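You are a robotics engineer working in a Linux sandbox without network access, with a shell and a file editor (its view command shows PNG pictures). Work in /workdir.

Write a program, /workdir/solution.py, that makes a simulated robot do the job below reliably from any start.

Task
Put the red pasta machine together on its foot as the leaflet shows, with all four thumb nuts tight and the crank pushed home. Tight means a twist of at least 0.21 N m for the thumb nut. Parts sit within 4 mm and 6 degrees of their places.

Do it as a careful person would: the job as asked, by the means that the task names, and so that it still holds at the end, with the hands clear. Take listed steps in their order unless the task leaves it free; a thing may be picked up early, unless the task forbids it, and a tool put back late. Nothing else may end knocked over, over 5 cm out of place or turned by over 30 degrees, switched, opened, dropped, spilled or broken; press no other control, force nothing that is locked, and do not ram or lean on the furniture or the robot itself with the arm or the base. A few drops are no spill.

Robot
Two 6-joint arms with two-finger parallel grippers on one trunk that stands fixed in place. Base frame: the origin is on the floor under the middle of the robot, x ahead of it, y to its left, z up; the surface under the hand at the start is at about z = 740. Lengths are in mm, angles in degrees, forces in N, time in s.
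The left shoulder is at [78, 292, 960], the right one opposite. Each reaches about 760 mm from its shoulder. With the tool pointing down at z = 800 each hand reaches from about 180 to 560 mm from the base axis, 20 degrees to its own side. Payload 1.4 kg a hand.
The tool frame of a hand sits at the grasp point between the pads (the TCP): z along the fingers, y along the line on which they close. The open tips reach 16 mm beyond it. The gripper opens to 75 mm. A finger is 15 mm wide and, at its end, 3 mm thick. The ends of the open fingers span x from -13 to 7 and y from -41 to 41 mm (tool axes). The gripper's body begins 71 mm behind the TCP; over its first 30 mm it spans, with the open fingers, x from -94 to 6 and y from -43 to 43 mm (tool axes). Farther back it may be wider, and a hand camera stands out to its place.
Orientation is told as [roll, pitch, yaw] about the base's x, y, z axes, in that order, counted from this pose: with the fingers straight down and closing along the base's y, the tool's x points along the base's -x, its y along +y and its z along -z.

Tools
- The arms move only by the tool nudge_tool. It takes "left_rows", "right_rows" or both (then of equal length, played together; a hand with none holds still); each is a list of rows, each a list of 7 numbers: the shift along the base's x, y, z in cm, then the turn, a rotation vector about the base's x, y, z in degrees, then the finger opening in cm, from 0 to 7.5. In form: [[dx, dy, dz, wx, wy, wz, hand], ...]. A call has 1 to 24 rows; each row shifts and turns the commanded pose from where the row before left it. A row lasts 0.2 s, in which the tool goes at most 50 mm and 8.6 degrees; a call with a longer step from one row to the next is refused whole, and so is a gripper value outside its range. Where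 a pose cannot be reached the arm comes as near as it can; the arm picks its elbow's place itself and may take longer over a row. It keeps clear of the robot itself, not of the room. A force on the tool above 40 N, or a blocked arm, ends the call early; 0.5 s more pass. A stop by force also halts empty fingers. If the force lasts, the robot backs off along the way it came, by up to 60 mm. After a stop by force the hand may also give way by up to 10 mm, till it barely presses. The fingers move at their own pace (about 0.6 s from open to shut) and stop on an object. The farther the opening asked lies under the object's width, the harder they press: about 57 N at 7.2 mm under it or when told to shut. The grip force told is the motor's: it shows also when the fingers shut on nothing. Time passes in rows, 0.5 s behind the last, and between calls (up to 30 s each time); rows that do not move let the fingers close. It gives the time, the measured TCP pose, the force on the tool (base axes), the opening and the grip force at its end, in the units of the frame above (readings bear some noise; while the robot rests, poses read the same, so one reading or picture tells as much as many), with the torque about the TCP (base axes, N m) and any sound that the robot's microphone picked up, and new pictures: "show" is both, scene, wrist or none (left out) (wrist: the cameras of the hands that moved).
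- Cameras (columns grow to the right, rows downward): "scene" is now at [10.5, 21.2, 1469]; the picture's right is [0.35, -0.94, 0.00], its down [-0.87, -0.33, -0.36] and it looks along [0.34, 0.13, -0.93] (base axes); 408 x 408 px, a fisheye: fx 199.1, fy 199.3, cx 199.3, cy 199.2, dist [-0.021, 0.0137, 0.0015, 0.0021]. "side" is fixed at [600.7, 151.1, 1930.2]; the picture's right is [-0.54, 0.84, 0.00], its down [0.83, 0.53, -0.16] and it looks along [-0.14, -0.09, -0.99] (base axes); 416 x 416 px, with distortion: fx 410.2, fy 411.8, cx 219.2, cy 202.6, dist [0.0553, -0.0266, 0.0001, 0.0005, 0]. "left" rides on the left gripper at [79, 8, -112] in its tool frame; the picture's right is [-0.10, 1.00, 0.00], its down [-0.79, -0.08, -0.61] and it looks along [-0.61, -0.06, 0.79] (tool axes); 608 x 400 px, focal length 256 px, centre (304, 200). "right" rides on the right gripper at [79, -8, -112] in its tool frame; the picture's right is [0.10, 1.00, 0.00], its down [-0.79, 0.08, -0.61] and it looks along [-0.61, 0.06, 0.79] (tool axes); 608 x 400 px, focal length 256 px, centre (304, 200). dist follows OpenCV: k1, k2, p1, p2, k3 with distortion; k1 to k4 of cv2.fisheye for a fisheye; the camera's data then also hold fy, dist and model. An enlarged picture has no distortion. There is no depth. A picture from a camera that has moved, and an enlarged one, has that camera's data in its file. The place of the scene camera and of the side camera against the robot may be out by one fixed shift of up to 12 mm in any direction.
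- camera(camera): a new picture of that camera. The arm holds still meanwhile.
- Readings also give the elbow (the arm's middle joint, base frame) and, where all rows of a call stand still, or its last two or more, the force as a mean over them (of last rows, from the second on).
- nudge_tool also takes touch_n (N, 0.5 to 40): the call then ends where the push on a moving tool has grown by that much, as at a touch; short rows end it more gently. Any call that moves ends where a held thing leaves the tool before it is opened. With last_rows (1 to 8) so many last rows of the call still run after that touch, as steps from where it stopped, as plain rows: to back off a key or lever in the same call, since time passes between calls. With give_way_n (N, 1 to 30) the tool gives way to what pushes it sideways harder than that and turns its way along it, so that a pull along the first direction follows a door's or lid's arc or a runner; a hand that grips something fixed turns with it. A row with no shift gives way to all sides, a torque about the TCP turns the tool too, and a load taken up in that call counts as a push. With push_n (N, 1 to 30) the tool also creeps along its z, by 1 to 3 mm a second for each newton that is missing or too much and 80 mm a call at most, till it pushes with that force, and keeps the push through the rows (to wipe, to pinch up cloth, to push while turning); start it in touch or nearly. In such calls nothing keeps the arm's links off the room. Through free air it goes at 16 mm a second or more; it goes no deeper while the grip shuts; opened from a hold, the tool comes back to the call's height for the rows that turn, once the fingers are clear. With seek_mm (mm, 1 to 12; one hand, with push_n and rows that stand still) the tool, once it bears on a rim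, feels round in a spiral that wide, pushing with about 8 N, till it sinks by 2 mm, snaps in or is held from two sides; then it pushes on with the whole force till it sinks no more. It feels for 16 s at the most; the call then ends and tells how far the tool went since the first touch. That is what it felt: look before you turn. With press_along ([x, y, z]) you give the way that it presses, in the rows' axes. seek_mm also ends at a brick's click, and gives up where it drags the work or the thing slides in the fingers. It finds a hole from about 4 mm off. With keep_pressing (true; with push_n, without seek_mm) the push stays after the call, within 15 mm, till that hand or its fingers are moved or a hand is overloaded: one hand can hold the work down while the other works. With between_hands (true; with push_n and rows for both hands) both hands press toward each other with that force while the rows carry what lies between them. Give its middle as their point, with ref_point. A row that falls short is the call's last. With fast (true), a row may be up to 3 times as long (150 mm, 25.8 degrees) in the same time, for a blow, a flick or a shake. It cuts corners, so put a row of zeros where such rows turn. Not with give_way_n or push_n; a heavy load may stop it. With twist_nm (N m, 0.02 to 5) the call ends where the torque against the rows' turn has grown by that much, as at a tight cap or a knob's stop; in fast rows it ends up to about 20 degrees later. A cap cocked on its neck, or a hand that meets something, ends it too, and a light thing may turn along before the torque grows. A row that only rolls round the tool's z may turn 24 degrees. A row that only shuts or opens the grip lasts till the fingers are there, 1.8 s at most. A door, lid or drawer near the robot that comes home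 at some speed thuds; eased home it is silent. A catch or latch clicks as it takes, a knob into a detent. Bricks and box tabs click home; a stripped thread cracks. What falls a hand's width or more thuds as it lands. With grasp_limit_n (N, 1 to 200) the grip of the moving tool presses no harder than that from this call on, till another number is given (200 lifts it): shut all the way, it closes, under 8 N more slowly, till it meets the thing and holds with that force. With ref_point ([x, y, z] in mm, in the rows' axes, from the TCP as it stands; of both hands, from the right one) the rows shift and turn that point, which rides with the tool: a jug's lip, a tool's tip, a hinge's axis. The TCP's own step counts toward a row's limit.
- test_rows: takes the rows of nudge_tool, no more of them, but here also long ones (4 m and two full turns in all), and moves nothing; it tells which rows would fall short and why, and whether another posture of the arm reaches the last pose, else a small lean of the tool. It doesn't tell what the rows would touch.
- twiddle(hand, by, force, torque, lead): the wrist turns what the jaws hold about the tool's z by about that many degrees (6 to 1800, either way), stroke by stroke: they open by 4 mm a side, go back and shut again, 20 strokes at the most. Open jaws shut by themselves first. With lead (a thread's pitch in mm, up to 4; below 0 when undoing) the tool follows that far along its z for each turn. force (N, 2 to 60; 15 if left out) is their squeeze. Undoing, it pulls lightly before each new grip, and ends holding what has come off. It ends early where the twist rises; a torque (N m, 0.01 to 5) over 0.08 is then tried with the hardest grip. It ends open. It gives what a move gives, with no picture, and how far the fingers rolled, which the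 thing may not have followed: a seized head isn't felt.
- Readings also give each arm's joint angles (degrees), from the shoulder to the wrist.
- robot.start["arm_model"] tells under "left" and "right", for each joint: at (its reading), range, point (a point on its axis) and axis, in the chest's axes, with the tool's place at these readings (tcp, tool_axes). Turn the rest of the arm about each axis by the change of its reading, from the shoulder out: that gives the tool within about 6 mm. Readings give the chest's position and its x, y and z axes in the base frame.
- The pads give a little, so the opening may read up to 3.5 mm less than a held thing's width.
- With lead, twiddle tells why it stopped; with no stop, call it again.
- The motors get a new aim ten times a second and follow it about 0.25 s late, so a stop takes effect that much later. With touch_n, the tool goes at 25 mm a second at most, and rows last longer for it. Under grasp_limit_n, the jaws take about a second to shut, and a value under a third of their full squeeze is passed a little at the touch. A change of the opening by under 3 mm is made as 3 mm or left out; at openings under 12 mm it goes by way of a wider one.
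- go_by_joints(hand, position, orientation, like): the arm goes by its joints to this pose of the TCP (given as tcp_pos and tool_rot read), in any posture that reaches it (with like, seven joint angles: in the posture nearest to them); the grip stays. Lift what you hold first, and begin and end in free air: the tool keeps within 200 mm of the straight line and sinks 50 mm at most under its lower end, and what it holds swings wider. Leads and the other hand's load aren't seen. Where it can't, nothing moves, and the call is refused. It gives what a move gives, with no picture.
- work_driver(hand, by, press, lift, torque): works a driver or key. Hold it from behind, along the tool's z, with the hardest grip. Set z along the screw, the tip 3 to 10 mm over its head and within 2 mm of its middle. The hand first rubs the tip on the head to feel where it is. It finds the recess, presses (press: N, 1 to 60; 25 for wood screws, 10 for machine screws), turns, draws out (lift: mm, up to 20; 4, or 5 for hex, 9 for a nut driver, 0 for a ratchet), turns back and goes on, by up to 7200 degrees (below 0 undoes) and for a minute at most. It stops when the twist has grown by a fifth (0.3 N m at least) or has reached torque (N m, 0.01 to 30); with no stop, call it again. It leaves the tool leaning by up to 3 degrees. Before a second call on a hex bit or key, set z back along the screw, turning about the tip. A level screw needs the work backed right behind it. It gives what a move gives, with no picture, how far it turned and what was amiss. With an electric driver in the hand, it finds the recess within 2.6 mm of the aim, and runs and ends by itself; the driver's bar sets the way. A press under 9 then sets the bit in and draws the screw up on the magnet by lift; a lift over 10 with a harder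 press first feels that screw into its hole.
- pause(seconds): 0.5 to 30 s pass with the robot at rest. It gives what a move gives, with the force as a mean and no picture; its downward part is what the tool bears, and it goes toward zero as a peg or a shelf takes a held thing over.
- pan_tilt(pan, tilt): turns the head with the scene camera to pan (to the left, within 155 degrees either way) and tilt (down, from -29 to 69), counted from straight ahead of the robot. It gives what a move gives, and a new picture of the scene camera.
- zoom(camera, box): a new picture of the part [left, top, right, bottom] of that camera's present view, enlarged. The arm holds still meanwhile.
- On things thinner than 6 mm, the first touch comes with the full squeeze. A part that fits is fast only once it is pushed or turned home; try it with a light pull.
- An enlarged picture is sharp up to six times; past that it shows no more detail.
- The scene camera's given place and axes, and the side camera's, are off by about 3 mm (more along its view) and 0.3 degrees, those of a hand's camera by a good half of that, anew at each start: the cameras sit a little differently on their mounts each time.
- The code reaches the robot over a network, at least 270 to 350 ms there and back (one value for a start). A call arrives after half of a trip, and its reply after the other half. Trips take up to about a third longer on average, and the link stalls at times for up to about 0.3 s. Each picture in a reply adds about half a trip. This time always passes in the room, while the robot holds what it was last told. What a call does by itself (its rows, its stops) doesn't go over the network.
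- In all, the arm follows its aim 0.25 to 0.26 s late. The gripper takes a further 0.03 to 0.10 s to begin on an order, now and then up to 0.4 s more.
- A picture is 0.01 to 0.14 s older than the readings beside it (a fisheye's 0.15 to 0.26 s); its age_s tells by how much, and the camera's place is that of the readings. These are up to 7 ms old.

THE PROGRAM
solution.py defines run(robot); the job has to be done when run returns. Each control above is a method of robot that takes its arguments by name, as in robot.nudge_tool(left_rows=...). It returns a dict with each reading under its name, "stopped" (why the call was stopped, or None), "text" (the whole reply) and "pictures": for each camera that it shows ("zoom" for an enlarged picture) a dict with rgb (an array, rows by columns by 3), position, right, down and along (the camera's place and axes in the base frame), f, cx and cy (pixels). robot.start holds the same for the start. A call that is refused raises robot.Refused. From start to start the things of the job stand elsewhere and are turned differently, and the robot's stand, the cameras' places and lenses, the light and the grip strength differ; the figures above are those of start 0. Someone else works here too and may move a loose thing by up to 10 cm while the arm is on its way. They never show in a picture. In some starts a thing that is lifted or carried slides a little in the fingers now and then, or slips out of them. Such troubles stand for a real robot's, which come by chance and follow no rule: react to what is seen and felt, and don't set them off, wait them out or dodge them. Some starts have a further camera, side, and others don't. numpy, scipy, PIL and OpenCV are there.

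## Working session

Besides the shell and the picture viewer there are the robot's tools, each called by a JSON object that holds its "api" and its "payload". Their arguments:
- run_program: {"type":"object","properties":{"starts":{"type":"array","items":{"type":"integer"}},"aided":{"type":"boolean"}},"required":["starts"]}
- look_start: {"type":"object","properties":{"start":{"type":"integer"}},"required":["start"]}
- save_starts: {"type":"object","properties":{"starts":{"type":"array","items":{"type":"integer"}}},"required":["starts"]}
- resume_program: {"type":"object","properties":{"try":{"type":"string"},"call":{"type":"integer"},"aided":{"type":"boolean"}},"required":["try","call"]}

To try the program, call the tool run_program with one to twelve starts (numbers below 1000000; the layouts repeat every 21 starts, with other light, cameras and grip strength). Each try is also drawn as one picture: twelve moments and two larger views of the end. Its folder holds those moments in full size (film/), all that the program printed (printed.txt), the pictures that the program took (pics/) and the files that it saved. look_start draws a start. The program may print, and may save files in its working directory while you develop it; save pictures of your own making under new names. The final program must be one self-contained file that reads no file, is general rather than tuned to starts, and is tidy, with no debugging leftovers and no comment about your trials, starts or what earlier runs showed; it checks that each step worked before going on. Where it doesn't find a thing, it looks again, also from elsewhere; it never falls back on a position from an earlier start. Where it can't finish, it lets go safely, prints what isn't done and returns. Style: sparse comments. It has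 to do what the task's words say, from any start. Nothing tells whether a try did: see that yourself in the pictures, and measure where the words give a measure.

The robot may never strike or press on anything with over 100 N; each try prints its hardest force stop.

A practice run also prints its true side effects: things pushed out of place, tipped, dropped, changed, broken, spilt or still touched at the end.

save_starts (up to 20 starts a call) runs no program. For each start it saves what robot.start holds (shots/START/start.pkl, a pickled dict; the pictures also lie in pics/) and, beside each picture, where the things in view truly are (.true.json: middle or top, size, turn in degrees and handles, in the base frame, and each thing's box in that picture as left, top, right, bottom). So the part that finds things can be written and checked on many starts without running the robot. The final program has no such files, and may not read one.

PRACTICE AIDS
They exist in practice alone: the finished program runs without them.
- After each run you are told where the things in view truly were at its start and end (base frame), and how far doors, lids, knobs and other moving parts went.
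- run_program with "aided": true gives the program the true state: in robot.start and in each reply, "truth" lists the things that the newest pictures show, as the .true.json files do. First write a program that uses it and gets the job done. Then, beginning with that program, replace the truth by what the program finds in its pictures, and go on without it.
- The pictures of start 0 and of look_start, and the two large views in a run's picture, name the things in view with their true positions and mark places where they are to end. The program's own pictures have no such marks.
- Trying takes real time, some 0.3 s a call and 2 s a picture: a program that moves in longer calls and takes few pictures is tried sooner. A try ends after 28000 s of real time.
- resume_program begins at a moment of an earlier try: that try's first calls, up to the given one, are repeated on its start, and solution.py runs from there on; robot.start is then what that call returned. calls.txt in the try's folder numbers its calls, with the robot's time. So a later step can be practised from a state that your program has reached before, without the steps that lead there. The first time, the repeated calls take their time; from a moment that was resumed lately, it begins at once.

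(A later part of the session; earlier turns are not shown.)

```bash
cd /workdir && cat src/i_hands.py
```

```text
# ---------------------------------------------------------------- handling

WEIGHTS = {'dial frame': 3.0, 'crank frame': 3.0, 'chute': 1.0, 'scraper': 0.1, 'bearing': 0.2, 'roller': 1.2,
           'yoke': 0.5, 'nut': 0.1, 'hopper': 0.5, 'crank': 0.5}
# The hand's camera sees these along their length, so the head's has to help.
END_ON = ('scraper', 'roller')
NUT_OPENING, NUT_PITCH, PUSH, DRAG_FORCE = 46.0, 1.0, 32.0, 4.5


class Hands:
    """Fetches parts, carries them and sets them down or in."""

    def __init__(self, arms, bench, eyes, planner):
        self.arms, self.bench, self.eyes, self.planner = arms, bench, eyes, planner
        self.gauged = set()

    def travel(self, arm, goal, opening=None):
        if slack(goal) < 0:
            raise Trouble('out of reach')
        for other in self.arms:
            if other is not arm and not other.parked:
                arm.parked = True
                self.travel(other, PARK)
        opening = arm.opening if opening is None else opening
        path = [arm.q]
        for corner in self.planner.route(arm, goal, opening):
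            path += arm.sweep(path[-1], corner, 30 if arm.held else 42)
            path[-1:] = [(path[-2] + 3 * corner) / 4, corner]
        arm.follow(path[1:], opening)
        arm.parked = goal is PARK or goal is ALOFT
        arm.pulse_leads = {way: lead / 2 for way, lead in arm.pulse_leads.items()}
        log('  travel', arm.name, len(path), 'rows; miss', arm.q - goal, arm.tool()[:3, 3] - arm.tool(goal)[:3, 3], 'bias', arm.bias)  # DEBUG

    def gauge(self, arm):
        """Learns an arm's errors from pictures of its fingers and of the foot."""
        if arm in self.gauged:
            return
        s, middle = arm.side, self.bench.foot.place[:3, 3]
        for k, (at, lean, yaw) in enumerate((((-115, 120, 192), 10, 10), ((-85, 90, 182), 25, -70), ((-65, 60, 192), 30, 60))):
            tool = pose(rz(-35 * s) @ ry(-lean) @ rz(yaw * s) @ DOWN, middle + np.array(at) * (1, s, 1))
            self.travel(arm, arm.joints(tool), 75)
            if k == 0:
                self.eyes.gauge_fingers(arm, self.eyes.look(arm, apply(arm.tool(), [(0, -42, 16), (0, 42, 16), (0, 0, -30)]), 8))
            self.eyes.anchor(arm, self.eyes.look(arm))
        self.gauged.add(arm)

    def pick(self, thing, move):
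        """Pinches a part as planned and lifts it."""
        arm, opening = move.arm, np.clip(move.span + 2 * move.gap, 12, 75)
        self.gauge(arm)
        tool = thing.place @ move.tool
        self.travel(arm, arm.joints(shifted(tool, HOVER * way_out(tool))), opening)
        kind, was = thing.kind, thing.place
        if not self.eyes.spot(arm, thing, 5):
            raise Lost(thing)
        if thing.kind != kind or norm(offset(thing.place, was)[3:]) > 25:
            raise Trouble(f'the {kind} is not as it seemed')
        tool = thing.place @ move.tool
        arm.follow(arm.line(shifted(tool, 14 * way_out(tool)), 10))
        self.eyes.spot(arm, thing, 2)
        tool = thing.place @ move.tool
        grazing = (apply(tool, LOWEST)[:, 2] - self.bench.floor(apply(tool, LOWEST))).min() < 3
        for height, tolerance in ((14, (4, 0.4 * move.gap, 5, 3, 4, 3)), (2 * grazing, (1.8, 0.4 * move.gap, 1.5, 3, 4, 3))):
            goal = shifted(tool, height * way_out(tool))
            if height < 14:
                arm.follow(arm.line(goal, 8), free=not grazing)
            arm.trim(goal, apply(goal, PINCH), np.kron(np.eye(2), goal[:3, :3].T) / np.c_[list(tolerance)], 2)
            log('   at', height, 'miss in tool', np.kron(np.eye(2), goal[:3, :3].T) @ offset(arm.tool(), goal))  # DEBUG
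        if grazing:
            arm.press(arm.line(shifted(tool, -1.5 * UP))[-1:] * 2, [np.zeros(6)] * 2, PINCH)
            log('   grazed at', offset(arm.tool(), tool))  # DEBUG
        arm.grip(0)
        log('   width', arm.width, 'of', move.width)  # DEBUG
        if not max(move.width - 5, 1) < arm.width < move.span + 3:
            thing.failures.append((arm, move.tool))
            self.let_go(arm, opening)
            raise Trouble(f'missed the {thing.kind}')
        grip = inv(thing.place) @ arm.tool()
        slid = move.tool[:3, 1] @ (apply(move.tool, PINCH) - apply(grip, PINCH)) * move.tool[:3, 1]
        share = np.clip((arm.width - move.width) / (move.span - move.width + 1e-6), 0, 1)
        across = unit(share * move.tool[:3, 1] + (1 - share) * move.grip[:3, 1])
        squared = angle(grip[:3, 1], across) * unit(np.cross(grip[:3, 1], across))
        arm.held, arm.in_hand = thing, inv(nudged(grip, np.r_[slid, squared], apply(grip, PINCH)))
        arm.weight = WEIGHTS[thing.kind]
        arm.follow(arm.line(shifted(arm.tool(), HOVER * way_out(arm.tool())), 12))
        view = self.eyes.look(arm, apply(thing.place, thing.shape.corners), 12 + norm(squared) / 2)
        if not self.eyes.gauge_load(arm, view, 1.5 + norm(squared) / 25):
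            raise Trouble(f'the {thing.kind} is not seen in the hand')

    def drag(self, thing, arm, tool, shift):
        """Slides a part over the table under the shut fingers."""
        touch = inv(thing.place) @ tool
        self.gauge(arm)
        self.travel(arm, arm.joints(shifted(tool, 25 * UP)), 30)
        was = thing.place
        if not self.eyes.spot(arm, thing, 5):
            raise Lost(thing)
        moved = apply(thing.place, apply(touch, PINCH)) - apply(tool, PINCH)
        if thing.kind == 'nut':
            moved = thing.middle() - apply(was, thing.shape.middle)
        if norm(moved) > 25 or angle(thing.place[2, :3], was[2, :3]) > 20:
            raise Trouble(f'the {thing.kind} is not as it seemed')
        tool = shifted(tool, moved)
        above = shifted(tool, 6 * UP)
        arm.follow(arm.line(above, 8), 0)
        arm.trim(above, apply(above, PINCH), np.diag([0.5, 0.5, 0.3, 0.1, 0.1, 0.1]), 2)
        log('   above', offset(arm.tool(), above), 'lean', lean(tool), arm.q)  # DEBUG
        shares = np.r_[np.zeros(5), np.linspace(0, 1, int(norm(shift) / 6) + 2)]
        path = arm.joints(np.array([shifted(tool, share * shift - 2 * UP) for share in shares]))
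        if slack(path).min() < -1:
            raise Trouble('out of reach')
        ramp = np.minimum(np.arange(len(path)) / 4, 1)
        wrenches = DRAG_FORCE * (np.outer(ramp, np.r_[-UP, 0, 0, 0]) + np.outer(shares > 0, np.r_[0.4 * unit(shift), 0, 0, 0]))
        arm.press(path, wrenches, (0, 0, 16))
        log('   dragged', offset(arm.tool(), tool), 'of', shift, arm.force)  # DEBUG
        thing.place, thing.upset = shifted(thing.place, (arm.tool()[:3, 3] - tool[:3, 3]) * (1, 1, 0)), True
        arm.follow(arm.line(shifted(arm.tool(), 15 * UP), 8), free=False)
        arm.follow(arm.line(shifted(arm.tool(), 15 * UP), 8), 40)
        if not self.eyes.spot(arm, thing, 8):
            raise Lost(thing)

    def let_go(self, arm, opening, height=HOVER):
        """Opens the hand and draws it back."""
        arm.held, arm.weight = None, 0.0
        arm.grip(opening)
        tool = arm.tool()
        paths = [arm.joints(np.array([shifted(tool, far * way) for far in np.linspace(0, height, 6)[1:]]))
                 for way in (way_out(tool), unit(way_out(tool) - tool[:3, 2]), -tool[:3, 2])]
        paths = [path for path in paths if slack(path).min() > min(2, slack(arm.q) - 0.5)]
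        arm.follow(paths[0] if paths else arm.sweep(arm.q, arm.q - (0, height / 8, 0, 0, 0, 0), 10))

    def release_opening(self, arm):
        """How wide the fingers have room to open."""
        for gap in (9, 6, 4):
            width = np.clip(arm.width + 2 * gap + 2, 12, 75)
            tips = finger_centres(arm.tool()[None], np.array([width]))
            if self.planner.clearance(tips, np.tile(FINGER_BALLS[:, 3], 2), [arm.held], 3, False)[0] > 1:
                break
        return width

    def holding(self, arm, place):
        return place @ inv(arm.in_hand)

    def set_down(self, arm, target):
        thing = arm.held
        self.travel(arm, arm.joints(self.holding(arm, shifted(target.place, target.entry * UP))))
        self.eyes.gauge_load(arm, self.eyes.look(arm, apply(thing.place, thing.shape.corners), 12))
        self.stir(arm, target, -5, 0.5, np.zeros(7))
        for _ in range(3):
            depth = self.depth(arm, target)
            if depth > -2.5:
                break
            self.stir(arm, target, depth - 7, 0.5, np.zeros(3))
        log('   set down at', offset(thing.place, target.place))  # DEBUG
        if self.depth(arm, target) > 15:
            raise Trouble(f'the {thing.kind} does not reach the table')
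        self.let_go(arm, self.release_opening(arm))
        thing.place = self.bench.rested(thing.shape, levelled(thing), thing.middle())
        thing.moves += 1

    def put_back(self, arm):
        """Draws the part in the hand out of wherever it is, and sets it down on a free spot."""
        thing = arm.held
        if self.planner.clearance(apply(thing.place, thing.shape.at)[None], 0, [thing], table=False)[0] < 4:
            top = self.bench.foot.place[2, 3] + STUD_TOP + 15 - apply(thing.place, thing.shape.corners)[:, 2].min()
            arm.follow(arm.line(shifted(arm.tool(), np.clip(top, 10, 125) * UP), 8), free=False)
        for leeway, count in ((1, 140), (3, 2000)):
            spot = self.planner.best_target(arm, self.planner.spots(thing, [nearest_rest(thing), RESTS[thing.kind][0]], count), leeway)
            if spot:
                return self.set_down(arm, spot)
        raise Trouble(f'there is no place to set the {thing.kind} down')

    def watch(self, arm, target, margin):
        """Sets the arm's error and the part's place in the hand right, by a picture of the part and its seat."""
        thing = arm.held
        gate = shifted(target.place, (target.entry - 18) * target.way)
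        view = self.eyes.look(arm, np.vstack([apply(p, thing.shape.corners) for p in (thing.place, gate)]), margin)
        head = self.eyes.anchor(arm, view) and thing.kind in END_ON and self.eyes.glance(thing.middle())
        if not self.eyes.gauge_load(arm, view, 1.0, head):
            raise Trouble(f'the {thing.kind} is not seen in the hand')

    def aim(self, arm, target, gate):
        """Lines the part up so that the shoulder alone can take it to the gate."""
        weights = np.diag(1 / np.array(GATES[arm.held.kind][1]))
        for look in range(3):
            self.watch(arm, target, 22)
            for pulses in range(3):
                step, miss = arm.correction(self.holding(arm, gate), gate[:3, 3], weights, later=[1])
                step[1] = 0 if 0.2 < step[1] < 1.3 else step[1] - 0.6
                log('    aim', offset(arm.held.place, gate), 'miss %.1f' % miss)  # DEBUG
                if miss < 1 + 0.2 * look and not step[1] or not step.any():
                    break
                arm.pulse(step)
            if pulses < 2:
                break

    def depth(self, arm, target):
        """How far the part still is from its target."""
        return (arm.held.place[:3, 3] - target.place[:3, 3]) @ target.way

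    def stir(self, arm, target, depth, push, sways, oval=(1, 1)):
        """Presses the part toward a depth, while a sideways force of the given sizes goes round an oval."""
        places = [shifted(target.place, d * target.way) for d in np.linspace(self.depth(arm, target), depth, len(sways) + 1)[1:]]
        if sways[-1] > 1.5:
            places = places[-1:] * len(places)
        first = self.bench.foot.place[:3, 0]
        axes, phases = np.array([first, np.cross(target.way, first)]), np.arange(len(sways)) * np.pi / 4
        forces = np.c_[np.cos(phases), np.sin(phases)] * oval * np.c_[sways] @ axes - push * target.way
        self.force_through(arm, places, np.c_[forces, 0 * forces])

    def force_through(self, arm, places, wrenches):
        path = arm.joints(self.holding(arm, np.array(places)))
        if slack(path).min() < -1:
            raise Trouble('out of reach')
        arm.press(path, wrenches, arm.in_hand[:3, 3])

    def sink(self, arm, target):
        """Lowers the part to its target, feeling round wherever it sticks; tells whether it has got there."""
        narrows, ovals = map(np.array, zip(*GATES[arm.held.kind][0].items()))
        narrows = narrows - norm(target.place[:3, 3] - target.seat[:3, 3])
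        stuck = 0
        while stuck < 3:
            depth = self.depth(arm, target)
            if depth < 1.2 or stuck and depth < min(4, narrows[narrows > 0].min() - 2):
                return True
            if stuck:
                stop, oval = depth - 3.5, ovals[np.argmin(np.abs(narrows - depth))]
                self.stir(arm, target, stop, 1.8, np.linspace(0.4, 1.6, 22) + 0.8 * stuck, oval)
            else:
                stop = max(*(narrows[narrows < depth + 2] - 4), depth - 28, -2.5)
                self.stir(arm, target, stop, 2.2, np.full(int((depth - stop) / 5) + 7, 1.0))
            log('   sink', stuck, 'at', offset(arm.held.place, target.place), 'stop %.1f' % stop, arm.force)  # DEBUG
            stuck = 0 if self.depth(arm, target) < stop + 1.8 else stuck + 1
        return False

    def approaches(self, arm, target):
        """The lead-ins that the arm has reach and room for, best first."""
        gate, rated = shifted(target.place, (target.entry - 14) * target.way), []
        for first, stages in lead_ins(arm.held.kind):
            tools = self.holding(arm, gate @ np.array([first] + [stage[0] for stage in stages]))
            q, cost = self.planner.strain(arm, tools, 10 * UP, 25, 1)
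            if np.isfinite(cost).all():
                room = self.planner.arm_clearance(arm, q, [arm.width], [arm.held], 4).min()
                outward = gate[:3, :3] @ stages[0][1][:3] @ unit((gate[:3, 3] - self.bench.foot.place[:3, 3]) * X)
                rated.append((cost.max() - 2 * room - 3 * outward * (arm.held.kind == 'bearing'), first, stages))
        return [(first, stages) for _, first, stages in sorted(rated, key=lambda r: r[0])[:2]] or [(np.eye(4), [])]

    def lead_in(self, arm, gate, first, stages):
        down = np.r_[-1.5 * UP, 0, 0, 0]
        places, wrenches = [gate @ shifted(first, -z * UP) for z in (-1, 1, 2.5, 2.5)], [down] * 4
        for place, wrench, rows in stages:
            start, before, step = places[-1], wrenches[-1], offset(gate @ place, places[-1])
            wrench = down + np.kron(np.eye(2), gate[:3, :3]) @ wrench
            for share in np.linspace(0, 1, rows + 1)[1:]:
                places.append(nudged(start, share * step))
                wrenches.append(before + share * (wrench - before))
        self.force_through(arm, places, wrenches)
        log('   led in to', offset(arm.held.place, gate))  # DEBUG

    def insert(self, arm, target):
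        """Takes the part in the hand through its gate and down to its seat."""
        gate, ways = shifted(target.place, (target.entry - 14) * target.way), self.approaches(arm, target)
        self.travel(arm, arm.joints(self.holding(arm, shifted(gate @ ways[0][0], 14 * target.way))))
        self.watch(arm, target, 200)
        for attempt in range(5):
            first, stages = ways[attempt // 2 % len(ways)]
            arm.follow(arm.line(self.holding(arm, shifted(gate @ first, 5 * target.way)), 6), free=not attempt)
            self.aim(arm, target, gate @ first)
            if arm.held.kind in ROUND:
                target.adopt(arm.held.place, ROUND[arm.held.kind])
                gate = shifted(target.place, (target.entry - 14) * target.way)
            if stages:
                self.lead_in(arm, gate, first, stages)
            if target.turned:
                if self.start_nut(arm, target):
                    return
                continue
            if self.sink(arm, target) and arm.held.kind == 'chute':
                self.stir(arm, target, target.seat[2, 3] - target.place[2, 3] - 2, 1.8, np.linspace(0.8, 3, 20), (1, 0.3))
            self.watch(arm, target, 22)
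            off = offset(arm.held.place, target.place)
            log('   ended at', off)  # DEBUG
            if self.depth(arm, target) < 2.5 and norm(np.cross(off[:3], target.way)) < 4 and angle(arm.held.place[:3, 1], target.place[:3, 1]) < 4:
                return
        raise Trouble(f'the {arm.held.kind} does not go in')

    def start_nut(self, arm, target):
        """Feels the nut onto its stud and gives it a first turn; tells whether it is on."""
        for sways in (np.full(8, 0.8), np.linspace(1, 3, 22)):
            self.stir(arm, target, 5.5, 1.5, sways)
            self.watch(arm, target, 22)
            log('   nut at', offset(arm.held.place, target.place), true_of('nut', target.place[:3, 3]))  # DEBUG
            if self.depth(arm, target) < 8.8 and norm(offset(arm.held.place, target.place)[:2]) < 2.2:
                break
        else:
            return False
        start = shifted(target.place, (self.depth(arm, target) - 2) * UP)
        places = np.array([start @ pose(rz(-a)) for a in range(8, 180, 8)])
        q, cost = self.planner.strain(arm, self.holding(arm, places), 20 * UP, 36, 6)
        free = np.isfinite(cost)
        free[free] = self.planner.arm_clearance(arm, q[free], [arm.width + 14], [arm.held], 6) > -1
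        count = int(np.cumprod(free).sum())
        log('   first stroke', count * 8)  # DEBUG
        if count:
            self.force_through(arm, places[:count], [np.r_[-1.8 * UP, 0, 0, 0]] * count)
        return True

    def regrip(self, arm, nut, tool):
        """Finds a nut on its stud from between the open fingers, and centres them on it at a pose told in its frame."""
        self.eyes.gauge_nut(arm, nut)
        goal = nut.place @ tool
        arm.trim(goal, apply(goal, PINCH), np.kron(np.eye(2), goal[:3, :3].T) / np.c_[[2, 3, 2, 4, 5, 20]], 2)

    def tighten(self, arm, path):
        """A slow stroke with a firm grip; tells whether the twist has stopped it."""
        arm.grip(0, 30)
        if abs(arm.width - 26.5) > 3.5:
            raise Trouble('missed the nut')
        fine = [q for a, b in zip(path, path[1:]) for q in np.linspace(a, b, 3)[1:]]
        aims = [arm.rest_aim(q) + way * arm.band(q) for q, way in zip(fine, arm.leads(fine, arm.LEAST_STEP))]
        q0 = arm.tool()  # DEBUG
        tight = arm.send(aims, twist_nm=0.3)
        log('   tighten', tight, 'turned', offset(arm.tool(), q0), arm.torque, arm.force, arm.heard.split('stopped')[-1][:150] if tight else '')  # DEBUG
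        return tight

    def screw_down(self, nut, seat):
        """Runs a nut down its stud with a light grip that slips at the end, then tightens it with a firm one."""
        nut.place = shifted(seat, (nut.place[2, 3] - seat[2, 3]) * UP)
        arm, tools = self.planner.stroke(nut)
        log('== screw', arm.name, 'lean', lean(tools[0]), 'range', 6 * (len(tools) - 1))  # DEBUG
        self.gauge(arm)
        self.travel(arm, arm.joints(shifted(tools[0], 24 * way_out(tools[0]))), NUT_OPENING)
        tools, lead, fall = inv(nut.place) @ tools, np.zeros(6), NUT_PITCH * (len(tools) - 1) / 60
        self.eyes.gauge_nut(arm, nut)
        arm.follow(arm.line(nut.place @ tools[0], 8))
        try:
            heights = []
            while len(heights) < 14 / fall:
                if len(heights) % 2 == 0 or heights[-1] < 1.5:
                    self.regrip(arm, nut, tools[0])
                heights.append(nut.place[2, 3] - seat[2, 3])
                path = arm.joints(nut.place @ tools)
                log('   height %.2f' % heights[-1], true_of('nut', seat[:3, 3]))  # DEBUG
                if heights[-1] > 1.2 or heights[-1] > 0.4 and np.sum(np.array(heights) < 1.2) * fall < 1.2:
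                    arm.stride(path[3::3], 0, grasp_limit_n=12)
                    log('   stroke lag', offset(arm.tool(), arm.tool(path[3::3][-1])), 'width', arm.width, arm.torque)  # DEBUG
                elif self.tighten(arm, path):
                    self.nut_tests(arm, nut, seat)  # DEBUG
                    return
                arm.stride(path[::3][-2::-1], NUT_OPENING, lead)
                lead = np.clip(lead + 0.6 * (path[0] - arm.q), -2, 2)
                nut.place = shifted(nut.place, -min(fall, max(heights[-1], 0)) * UP)
            raise Trouble('the nut does not get tight')
        finally:
            self.let_go(arm, NUT_OPENING, 30)

    def swing_down(self, arm, seat):
        """Lets the crank down along its arc, the handle turning in a light grip."""
        start, tool = offset(inv(seat) @ arm.held.place, np.eye(4))[4], arm.tool()
        handles = np.array([apply(seat @ pose(ry(a)), HANDLE) for a in np.linspace(start, 0, 19)])
        q, cost = self.planner.strain(arm, raised(np.array([tool] * 19), handles - handles[0] + 1.5 * seat[:3, 1]), 20 * UP, 30, 2)
        free = np.isfinite(cost)
        free[free] = self.planner.arm_clearance(arm, q[free], [arm.width + 10], [arm.held], 6) > -1
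        count = int(np.cumprod(free).sum())
        log('   swing down from', start, 'steps', count)  # DEBUG
        if count > 1:
            arm.grip(0, 3)
            arm.follow(q[1:count], free=False)

    def push_home(self, crank, seat):
        """Takes the crank by its hub, turns it to hang straight down and presses it in."""
        way, crank.place = seat[:3, 1], seat
        arm, grip = self.planner.pushing_grip(crank, seat)
        log('== push', arm.name, (seat @ grip)[:3, 2], arm.joints(seat @ grip))  # DEBUG
        self.gauge(arm)
        tool = shifted(seat @ grip, -8 * way)
        self.travel(arm, arm.joints(shifted(tool, 35 * way_out(tool))), 42)
        try:
            for height in (14, 0):
                off = self.eyes.gauge_crank(arm, crank, seat)
                tool = seat @ pose(ry(off[4]), (0, min(off[1], 0), 0)) @ grip
                goal = shifted(tool, height * way_out(tool))
                arm.follow(arm.line(goal, 8))
            self.eyes.gauge_crank(arm, crank, seat)
            arm.trim(goal, apply(goal, PINCH), np.kron(np.eye(2), goal[:3, :3].T) / np.c_[[1.5, 3, 1.5, 3, 4, 3]])
            arm.grip(0)
            log('   width', arm.width)  # DEBUG
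            if abs(arm.width - 19) > 3:
                raise Trouble('missed the crank')
            for _ in range(3):
                off = self.eyes.gauge_crank(arm, crank, seat)
                goal = nudged(arm.tool(), np.r_[(0.5 - off[1]) * way, -off[4] * way], seat[:3, 3])
                arm.follow(arm.line(goal, 3), free=False)
                if abs(off[4]) < 2 and off[1] > -3:
                    break
            ramp = PUSH * np.r_[np.linspace(0, 1, 11), np.ones(5), np.linspace(1, 0, 8)]
            arm.press([arm.joints(goal)] * len(ramp), np.outer(ramp, np.r_[way, 0, 0, 0]), apply(inv(goal), seat[:3, 3]))
            log('   pushed', offset(arm.tool(), goal), arm.force)  # DEBUG
            self.crank_tests(arm, crank, seat)  # DEBUG
        finally:
            self.let_go(arm, 42, 35)
        off = self.eyes.gauge_crank(arm, crank, seat)
        if off[1] < -3 or abs(off[4]) > 4:
            crank.failures.append((arm, grip))
            raise Trouble('the crank is not home')


class Lost(Trouble):
    """A part is not where it was."""

    def __init__(self, thing):
        super().__init__(f'the {thing.kind} is gone')
        self.thing = thing
```

```bash
cd /workdir && cat src/h_eyes.py; cat src/c_parts.py
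```

```text
# ---------------------------------------------------------------- looking

class Eyes:
    """Takes pictures and reads from them where the arms, the machine and the parts are."""

    def __init__(self, robot, bench, arms):
        self.robot, self.bench, self.arms = robot, bench, arms
        self.whole, self.head_shift = None, np.eye(4)

    def overview(self):
        """The whole table through the head camera, enlarged piece by piece."""
        whole = self.whole = self.robot.pan_tilt(pan=0, tilt=55)['pictures']['scene']
        pixels = to_pixels(whole, [(x, y, TABLE_Z) for x in (215, 500, 870) for y in (-700, 0, 700)])
        low, high, tile = pixels.min(0), pixels.max(0), whole['rgb'].shape[1] / 5
        xs, ys = (np.linspace(a, b - tile, int(np.ceil((b - a) / (0.9 * tile) - 0.1))) for a, b in zip(low, high))
        tiles = [self.robot.zoom(camera='scene', box=[*map(float, (x, y, x + tile, y + tile))])['pictures']['zoom']
                 for x in xs for y in ys]
        return View(stitched(whole, tiles), picture_place(whole))

    def survey(self):
        view = self.overview()
        told = view.place
        self.bench.survey(view)
        self.head_shift = view.place @ inv(told)

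    def look(self, arm, points=None, margin=12.0):
        """A picture from a hand's camera, enlarged to the points if there are any."""
        size = arm.lens.size
        low, high = np.zeros(2), size
        if points is not None:
            arm.lens.place = arm.camera()
            pixels, margin = arm.lens.pixels(points), margin * arm.lens.scale(points.mean(0))
            low, high = (pixels.min(0) - margin).clip(0, size), (pixels.max(0) + margin).clip(0, size)
        span = size * np.clip(((high - low) / size).max(), 0.2, 1)
        low = ((low + high - span) / 2).clip(0, size - span)
        picture = self.robot.zoom(camera=arm.name, box=[*map(float, low), *map(float, low + span)])['pictures']['zoom']
        arm.note_picture(picture)
        return View(picture, arm.camera())

    def machine(self):
        return [self.bench.foot.body()] + [t.body() for t in self.bench.things if t.fitted]

    def loose(self, arm):
        return [t.body() for t in self.bench.things if not t.fitted] + arm.gripper()

    def anchor(self, arm, view):
        """Sets the arm's error right by the machine in a picture; tells whether that worked."""
        bodies, screens, start = self.machine(), self.loose(arm), np.eye(4)
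        shape, place = bodies[0]
        centre = apply(place, shape.middle)
        doubt = 4 * arm.doubt(centre) + spread(EYE, 1, 1, 1, 0.3, 0.3, 0.3)
        off = np.sqrt(np.trace(doubt[:3, :3])) / 2
        if off > 6:
            view.classify().hide(arm.gripper())
            start = view.locate(shape, place, 4 * off, (-24, -12, 0, 12, 24), (-8, -4, 0, 4, 8)) @ inv(place)
            screens = arm.gripper()
        first = int(np.clip(2.5 * off * view.scale(centre), 7, 16))
        fit = view.fit(bodies, doubt, screens, start, (first,) * (1 + (off > 6)) + (first * 2 // 3, 5, 4))
        if fit.quality < 0.72:
            others = [view.fit(bodies, doubt, screens, shifted(fit.motion, s * step), (14, 9, 5, 4))
                      for step in (view.place[:3, :3] * (4, 4, 7)).T for s in BOTH]
            fit = max([fit] + others, key=lambda f: f.quality + 0.04 * (f is fit))
        self.note(view, 'anchor', fit, bodies, screens)  # DEBUG
        if fit.quality < 0.4 or fit.count < 150:
            return False
        arm.learn(lambda error: arm.camera(error=error), inv(fit.motion) @ view.place, centre, fit.information)
        view.place = inv(fit.motion) @ view.place
        return True

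    def glance(self, point):
        """The machine round a point through the head camera, whose place is set right by it."""
        at, half = to_pixels(self.whole, apply(inv(self.head_shift), point)), self.whole['rgb'].shape[1] / 12
        picture = self.robot.zoom(camera='scene', box=[*map(float, at - half), *map(float, at + half)])['pictures']['zoom']
        view = View(picture, self.head_shift @ picture_place(picture))
        view.balls = np.array([(*apply(links[int(k)], centre), radius) for links in (arm.links() for arm in self.arms)
                               for k, *centre, radius in ARM_BALLS])
        screens = self.loose(self.arms[0]) + self.arms[1].gripper()
        fit = view.fit(self.machine(), spread(EYE, 2, 2, 2, 0.3, 0.3, 0.3), screens, reaches=(7, 5, 4))
        self.note(view, 'glance', fit, self.machine(), screens)  # DEBUG
        if fit.quality > 0.4 and fit.count > 200:
            self.head_shift, view.place = inv(fit.motion) @ self.head_shift, inv(fit.motion) @ view.place
        return view

    def gauge_fingers(self, arm, view):
        """Learns how the camera sits on the hand from the fingers in its picture."""
        place_of = lambda error: nudged(arm.mount, error[9:15])
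        view.place, fingers = place_of(arm.error), arm.gripper(np.eye(4))[:2]
        fit = view.fit(fingers, spread(EYE, 2.5, 2.5, 2.5, 0.25, 0.25, 0.25), reaches=(16, 12, 8, 5, 4))
        self.note(view, 'fingers', fit, fingers, [])  # DEBUG
        if fit.quality > 0.3:
            arm.learn(place_of, inv(fit.motion) @ view.place, fit.centre, fit.information, (0.6, 0.5))

    def level(self, arm, view, thing, fit):
        """A part that lies flat on the table tells how high and how upright the camera is."""
        flat = self.bench.rested(thing.shape, levelled(thing), thing.middle())
        off = offset(flat, thing.place)
        if norm(off[3:]) < 4 and abs(off[2]) < 14 and not self.bench.near_rack(thing.shape, thing.place):
            planar = fit.information[:, [0, 1, 5]]
            information = fit.information - planar @ np.linalg.solve(planar[[0, 1, 5]] + 1e-4 * EYE, planar.T)
            seen = flat @ inv(thing.place) @ view.place
            arm.learn(lambda error: arm.camera(error=error), seen, thing.middle(), information, (1.2, 0.8))
            thing.place, view.place = arm.camera() @ inv(view.place) @ thing.place, arm.camera()

    def spot(self, arm, thing, doubt):
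        """Finds a loose part afresh within some mm of where it was; tells whether it is there."""
        bench = self.bench
        if bench.in_machine(thing):
            return self.fix(arm, thing)
        view = self.look(arm, apply(thing.place, thing.shape.corners), 12 + 2 * doubt)
        screens = bench.bodies([thing]) + arm.gripper()
        bench.prepare(view, screens)
        seen = bench.refind(view, thing, screens, doubt)
        if doubt > 3 and (thing.upset or not seen.good or seen.quality < 0.62):
            others = [s for rest in RESTS[thing.kind] for s in bench.search(
                view, thing.kind, bench.turns(thing.kind, rest), view.pixels(thing.middle()), 30, screens, 3)]
            log('     others', [(round(s.score), round(s.outline), s.good, s.place[2, :3]) for s in [seen] + others])  # DEBUG
            seen = max([seen] + others, key=lambda s: s.good * (s.score + 6 * s.outline) * (1.15 if s is seen else 1))
        self.note_sighting(view, thing, [seen], screens)  # DEBUG
        if seen.good:
            thing.place, thing.upset = seen.place, False
            if doubt > 3:
                self.level(arm, view, thing, seen.fit)
                if thing.kind in FRAMES:
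                    bench.tell_frames_apart(view, [thing], arm.gripper())
        return seen.good

    def weigh(self, views, thing, start, covariance, screens, first=10):
        """Fits a part from a start in one or two pictures: how much speaks for the outcome, the fit and the place."""
        fit = views[0].fit([(thing.shape, start)], covariance, screens, np.eye(4), (first, first * 2 // 3, 5, 4), *views[1:])
        place, rating = fit.motion @ start, 6 * (fit.quality - 0.4) * fit.count / views[0].scale(fit.centre)
        if MAIN_MATERIAL[thing.kind] in (RED, BRASS, BLUE):
            rating += sum(view.classify().colour_fit((thing.shape, place), screens) for view in views) * min(1, 20 / thing.shape.radius) ** 0.5
        return rating, fit, place

    def gauge_load(self, arm, view, slip=1.0, head=None):
        """Measures how the part sits in the hand; tells whether it was seen there."""
        thing, tool = arm.held, view.place @ inv(arm.camera()) @ arm.tool()
        screens, pinch, across = arm.gripper(tool) + self.bench.bodies([thing]), apply(tool, PINCH), tool[:3, 1]
        reach = lever(apply(tool @ arm.in_hand, thing.shape.middle) - pinch)
        doubt = reach @ spread(tool, 2.5 * slip, 1.2, 2.5 * slip, 1.5 * slip, 4 * slip, 1.5 * slip) @ reach.T
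        views, first = [view] + [head] * bool(head), int(np.clip(3 * slip * view.scale(pinch), 6, 18))
        rating, fit, place = self.weigh(views, thing, tool @ arm.in_hand, doubt, screens, first)
        for again in range(2):
            if fit.quality > 0.66 and (again or not head):
                break
            down = unit(np.cross(across, place[:3, np.argmax((thing.shape.high - thing.shape.low) * (1 - np.abs(across @ place[:3, :3])))]))
            twists = [np.r_[s * a * np.cross(down, across) + b * down, 0, 0, 0] for s in BOTH
                      for a, b in ((4, 0), (8, 0), (14, 0), (20, 0), (0, 4 * s), (0, 8 * s), (6, 4), (6, -4)) if a < thing.shape.radius / 2]
            twists += [np.r_[0, 0, 0, s * a * across] for s in BOTH for a in (5, 10, 16, 24, 33, 45, 60)[:3 if fit.quality > 0.66 else 7]]
            other = max((self.weigh(views, thing, nudged(place, twist, pinch), doubt, screens, first) for twist in twists),
                        key=lambda o: o[0])
            if other[1].quality < 0.5 or other[0] < rating * (1.01 if head else 1.15):
                break
            rating, fit, place = other
        self.note(view, 'load', Fit(place @ inv(tool @ arm.in_hand), apply(tool @ arm.in_hand, thing.shape.middle), 0, fit.quality, fit.count), [(thing.shape, tool @ arm.in_hand)], screens)  # DEBUG
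        if head: overlay(head, 'headload', [([(thing.shape, place)], (255, 255, 0))], screens)  # DEBUG
        if fit.quality < 0.4:
            return False
        arm.in_hand = inv(arm.tool()) @ place
        arm.carry()
        return True

    def fix(self, arm, thing):
        """Finds a part in or on the machine near where it is thought to be, with two cameras; tells whether it is there."""
        view = self.look(arm, apply(thing.place, thing.shape.corners), 40)
        self.anchor(arm, view)
        views, screens = [view, self.glance(thing.middle())], self.bench.bodies([thing]) + arm.gripper()
        rating, fit, place = self.weigh(views, thing, thing.place, spread(EYE, 1.2, 1.2, 1.5, 1, 1, 1), screens)
        for size in (8, 5, 3):
            if fit.quality > 0.66:
                break
            turns = np.clip(size * 70 / thing.shape.radius * np.array([1, 2, 1]), 0, 35)
            starts = [nudged(place, RANDOM.normal(size=6) * np.r_[size, size, size, turns], apply(place, thing.shape.middle))
                      for _ in range(30)]
            doubt = spread(EYE, 5, 5, 5, 5, 8, 5)
            rough = sorted((self.weigh(views[1:], thing, start, doubt, screens, 12) for start in starts), key=lambda r: -r[0])
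            other = max((self.weigh(views, thing, r[2], doubt, screens, 16) for r in rough[:8]), key=lambda r: r[0])
            rating, fit, place = other if other[0] > rating + 0.25 * abs(rating) else (rating, fit, place)
        self.note(view, 'fix', Fit(place @ inv(thing.place), thing.middle(), 0, fit.quality, fit.count), [thing.body()], screens)  # DEBUG
        overlay(views[1], 'headfix', [([(thing.shape, place)], (255, 255, 0))], screens)  # DEBUG
        if fit.quality > 0.5:
            thing.place = place
        return fit.quality > 0.5

    def check_seat(self, arm, thing, seat):
        """Looks at a part that has been let go; tells whether it sits as it should."""
        thing.place, thing.fitted = seat, False
        if not self.fix(arm, thing):
            raise Lost(thing)
        if misfit(thing, seat) < 1:
            thing.place, thing.fitted = seat, True
        return thing.fitted

    def gauge_nut(self, arm, nut):
        """Measures how high a nut stands on its stud."""
        view = self.look(arm, apply(nut.place, nut.shape.corners), 28)
        self.anchor(arm, view)
        screens = self.bench.bodies([nut]) + arm.gripper()
        fits = [view.fit([nut.body()], spread(EYE, 0.6, 0.6, 2.5, 0.7, 0.7, 10), screens, shifted(np.eye(4), z * UP), (8, 5, 4))
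                for z in (0, -1.5)]
        fit = max(fits, key=lambda f: f.quality)
        self.note(view, 'nut', fit, [nut.body()], screens)  # DEBUG
        if fit.quality < 0.33:
            raise Lost(nut)
        nut.place = shifted(nut.place, fit.twist[2] * UP)

    def gauge_crank(self, arm, crank, seat):
        """Measures how far the crank stands out and how it hangs."""
        view = self.look(arm, apply(seat, crank.shape.corners), 40)
        self.anchor(arm, view)
        screens = self.bench.bodies([crank]) + arm.gripper()
        places = [seat @ pose(rx(out / 2) @ ry(a), (0, -out, 0)) for a in range(-24, 25, 6) for out in (0, 5, 10)]
        fits = [view.fit([(crank.shape, p)], spread(seat, 2, 2.5, 0.6, 1.5, 4, 1), screens, reaches=(10, 6, 4)) for p in places]
        fit, place = max(zip(fits, places), key=lambda r: (r[0].quality - 0.45) * r[0].count)
        self.note(view, 'crank', fit, [(crank.shape, place)], screens)  # DEBUG
        if fit.quality < 0.55:
            raise Lost(crank)
        crank.place = fit.motion @ place
        log('   crank', offset(inv(seat) @ crank.place, np.eye(4)), true_of('crank', crank.middle()))  # DEBUG
        return offset(inv(seat) @ crank.place, np.eye(4))

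    def review(self, view, screens, sway=0.0):
        """Forgets the loose parts that a picture doesn't show where they were, and looks for the missing ones."""
        bench = self.bench
        for thing in [t for t in bench.things if not t.fitted]:
            others = bench.bodies([thing]) + screens
            if view.inside(view.pixels(thing.middle()), 20):
                bench.prepare(view, others)
                seen = bench.settle(view, thing.kind, thing.place, others, 3)
                if seen.shown > 0.5 and not seen.good:
                    log('   forgot', thing.kind, thing.middle(), seen.agreement, seen.quality)  # DEBUG
                    bench.things.remove(thing)
        for fallen in (False, True):
            if bench.missing():
                found = bench.discover(view, screens, sway, fallen)
                for thing in found:
                    thing.upset = True
                log('   found', [(t.kind, t.middle()) for t in found], 'missing', bench.missing())  # DEBUG
        overlay(view, 'review', [(bench.bodies(), (255, 255, 0))], screens)  # DEBUG

    def look_over(self):
        view = self.overview()
        fit = view.fit(self.machine(), spread(EYE, 10, 10, 10, 0.4, 0.4, 0.4), reaches=(6, 4, 4),
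                       start=inv(self.head_shift))
        view.place = inv(fit.motion) @ view.place
        self.review(view, [])


# ---------------------------------------------------------------- the machine

STUD_X, STUD_Y, STUD_TOP = 43.0, 87.0, 105.0
FRAME_TOP, YOKE_TOP, ROLLER_X, FOOT_HEIGHT = 62.0, 94.0, 13.5, 48.0
BOTH = (-1, 1)


def foot_shape():
    pieces = [box((-60, 60), (-102, 102), (-8, 0), PALE), box((-85, 85), (-105, 105), (-FOOT_HEIGHT, -8), WOOD)]
    for a in BOTH:
        pieces.append(box((a * 27, a * 30.7), (-55.4, 55.4), (0, 4), PALE))
        for b in BOTH:
            stud = [(0, 2.85), (STUD_TOP - 1.2, 2.85), (STUD_TOP, 1.7)]
            pieces += [lathe((a * STUD_X, b * STUD_Y, 0), stud, 2, PALE),
                       lathe((a * 73.3, b * 80, 0), [(-8, 3.9), (-5.4, 3.9)], 2, PALE)]
    return Shape(pieces)


def frame_shape(boss_radius, boss_material):
    lines = loop(ring((0, 23, 30), 5.4, 1), (0, 1, 0)) if boss_material == MIRROR else []
    for s in BOTH:
        a, b, c, d = s * 1.4, s * 25.6, s * 10.75, s * 16.25
        rim = [(c, -11), (c, -7.6), (a, -7.6), (a, 7.6), (b, 7.6), (b, -7.6), (d, -7.6), (d, -11)]
        lines += loop([(*p, FRAME_TOP) for p in rim], UP, False) + loop(ring((s * STUD_X, 0, FRAME_TOP), 3.6, 2), UP)
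        lines += loop([(c, -11, FRAME_TOP), (c, -11, 40), (d, -11, 40), (d, -11, FRAME_TOP)], (0, -1, 0), False)
    return Shape([box((-55, 55), (-11, 11), (0, FRAME_TOP), RED),
                  lathe((0, 0, 30), [(11, boss_radius), (23, boss_radius)], 1, boss_material)], lines)


def yoke_shape():
    pieces = [box((-55, 55), (-11, 11), (21, 31.8), RED), lathe((0, 0, 0), [(31.8, 3), (38, 3), (41, 1.6)], 2, PALE)]
    pieces += [box((s * 26.7, s * 55), (-11, 11), (0, 21), RED) for s in BOTH]
    return Shape(pieces, [e for s in BOTH for e in loop(ring((s * STUD_X, 0, 31.8), 3.6, 2), UP)])


def bearing_shape():
    pieces = [box((-11.5, 11.5), (-7, 7), (0, 11.2), BRASS)]
    for s in BOTH:
        prong = [(5.55, 11.2), (11.5, 11.2), (11.5, 30), (7.55, 30), (5.55, 26.8)]
        for outline in (prong, [(5.55, 11.2), (5.55, 14.5), (2.2, 11.2)]):
            pieces.append(prism([(s * x, z) for x, z in outline], (-7, 7), 1, BRASS))
    return Shape(pieces, step=1.2)


def hopper_shape():
    pieces, lines = [], []
    for s in BOTH:
        pieces += [prism([(s * 15.9, 0), (s * 13.25, 0), (s * 25.65, 34.4), (s * 28.3, 34.4)], (-67.8, 67.8), 1, PALE),
                   prism([(15.9, 0), (-15.9, 0), (-28.3, 34.4), (28.3, 34.4)], (s * 67.8, s * 71), 1, PALE),
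                   box((-9.9, 9.9), (s * 71, s * 96.8), (0, 3.6), PALE)]
        lines += loop(ring((0, s * STUD_Y, 3.6), 3.85, 2), UP)
    return Shape(pieces, lines)


def crank_shape():
    return Shape([lathe((0, 0, 0), [(0, 4), (20.4, 4), (21.4, 3)], 1, PALE),
                  lathe((0, 0, 0), [(-14, 9), (-13, 10), (-1, 10), (0, 9)], 1, PALE),
                  box((-5.6, 5.6), (-9.9, -5.2), (-63, -8), PALE),
                  lathe((0, 0, -58.4), [(-9.9, 6.6), (-12.9, 9.6), (-59.6, 9.6), (-64.6, 5.6)], 1, WOOD)], step=1.5)


def rack_shape():
    cleats = [box((x + a * gap, x + a * (gap + 4)), (b * 44, b * 56), (8, 12.5), WOOD)
              for x, gap in ((71.3, 2.6), (34, 2.6), (-13.6, 12), (-66.4, 12)) for a in BOTH for b in BOTH]
    return Shape([box((-90, 90), (-100, 100), (0, 8), WOOD)] + cleats, step=4)


SHAPES = {
    'leaflet': Shape([prism([(0, 0), (152, 264), (156, 264), (156, 0)], (-211.5, 211.5), 1, PALE)], step=6),
    'rack': rack_shape(),
    'machine': Shape([box((-57, 57), (-101, 101), (0, 112), RED)], step=50),
    'foot': foot_shape(),
    'dial frame': frame_shape(16, BLACK),
    'crank frame': frame_shape(11, MIRROR),
    'chute': Shape([prism([(-26, 0), (26, 0), (26, 35.5), (-26, 10)], (-74.5, 74.5), 1, PALE)]),
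    'scraper': Shape([box((-2, 2), (-83, 83), (0, 11.2), BLUE), box((-2, 2), (-73, 73), (11.2, 15), BLUE)], step=1.5),
    'bearing': bearing_shape(),
    'roller': Shape([lathe((0, 0, 0), [(-h, r), (h, r)], 1, PALE, 32) for h, r in ((74, 12.5), (93, 4.9))]),
    'yoke': yoke_shape(),
    'nut': Shape([lathe((0, 0, 0), [(4.7, 14), (17, 14)], 2, BLACK, 12), lathe((0, 0, 0), [(0, 8), (4.7, 8)], 2, BRASS)],
                 loop(ring((0, 0, 17), 3.3, 2), UP), step=1.2),
    'hopper': hopper_shape(),
    'crank': crank_shape(),
}


# ---------------------------------------------------------------- the gripper

# Along a finger: z, the x of its sloping edge, and how far its inner and outer face lie from the pad's plane.
FINGER = np.array([(16, -6, 0, 2.8), (-5, -25, 0.7, 7.3), (-38, -65, 1.9, 18.5), (-64, -94, 2.8, 28)])
FINGER_EDGE = 6.0
FINGERS = {s: Shape([Piece([(x, s * y, z) for z, far, *faces in pair for x in (FINGER_EDGE, far) for y in faces], BLACK)
                     for pair in zip(FINGER, FINGER[1:])], step=1.5) for s in BOTH}
TRUNK = Shape([box((-110, 112), (-460, 460), (820, 900), BLACK), box((-50, 50), (-50, 50), (900, 1550), BLACK)], step=200)
RAIL = Shape([box((-94, 7), (-46, 46), (-90, -62), BLACK)], step=20)


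class Thing:
    def __init__(self, kind, place):
        self.become(kind, place)
        self.fitted = self.upset = False
        self.evidence, self.moves, self.failures = np.zeros((2, 2)), 0, []

    def become(self, kind, place):
        self.kind, self.place, self.shape = kind, place, SHAPES[kind]

    def body(self):
        return self.shape, self.place

    def shunned(self, arm, grips):
        """An extra cost for grips like those that have failed."""
        return sum(4.0 * (hand is arm) * (norm(grips[:, :3, 3] - grip[:3, 3], axis=1) < 10)
                   * (grips[:, :3, 2] @ grip[:3, 2] > 0.96) for hand, grip in self.failures)

    def middle(self):
        return apply(self.place, self.shape.middle)
```

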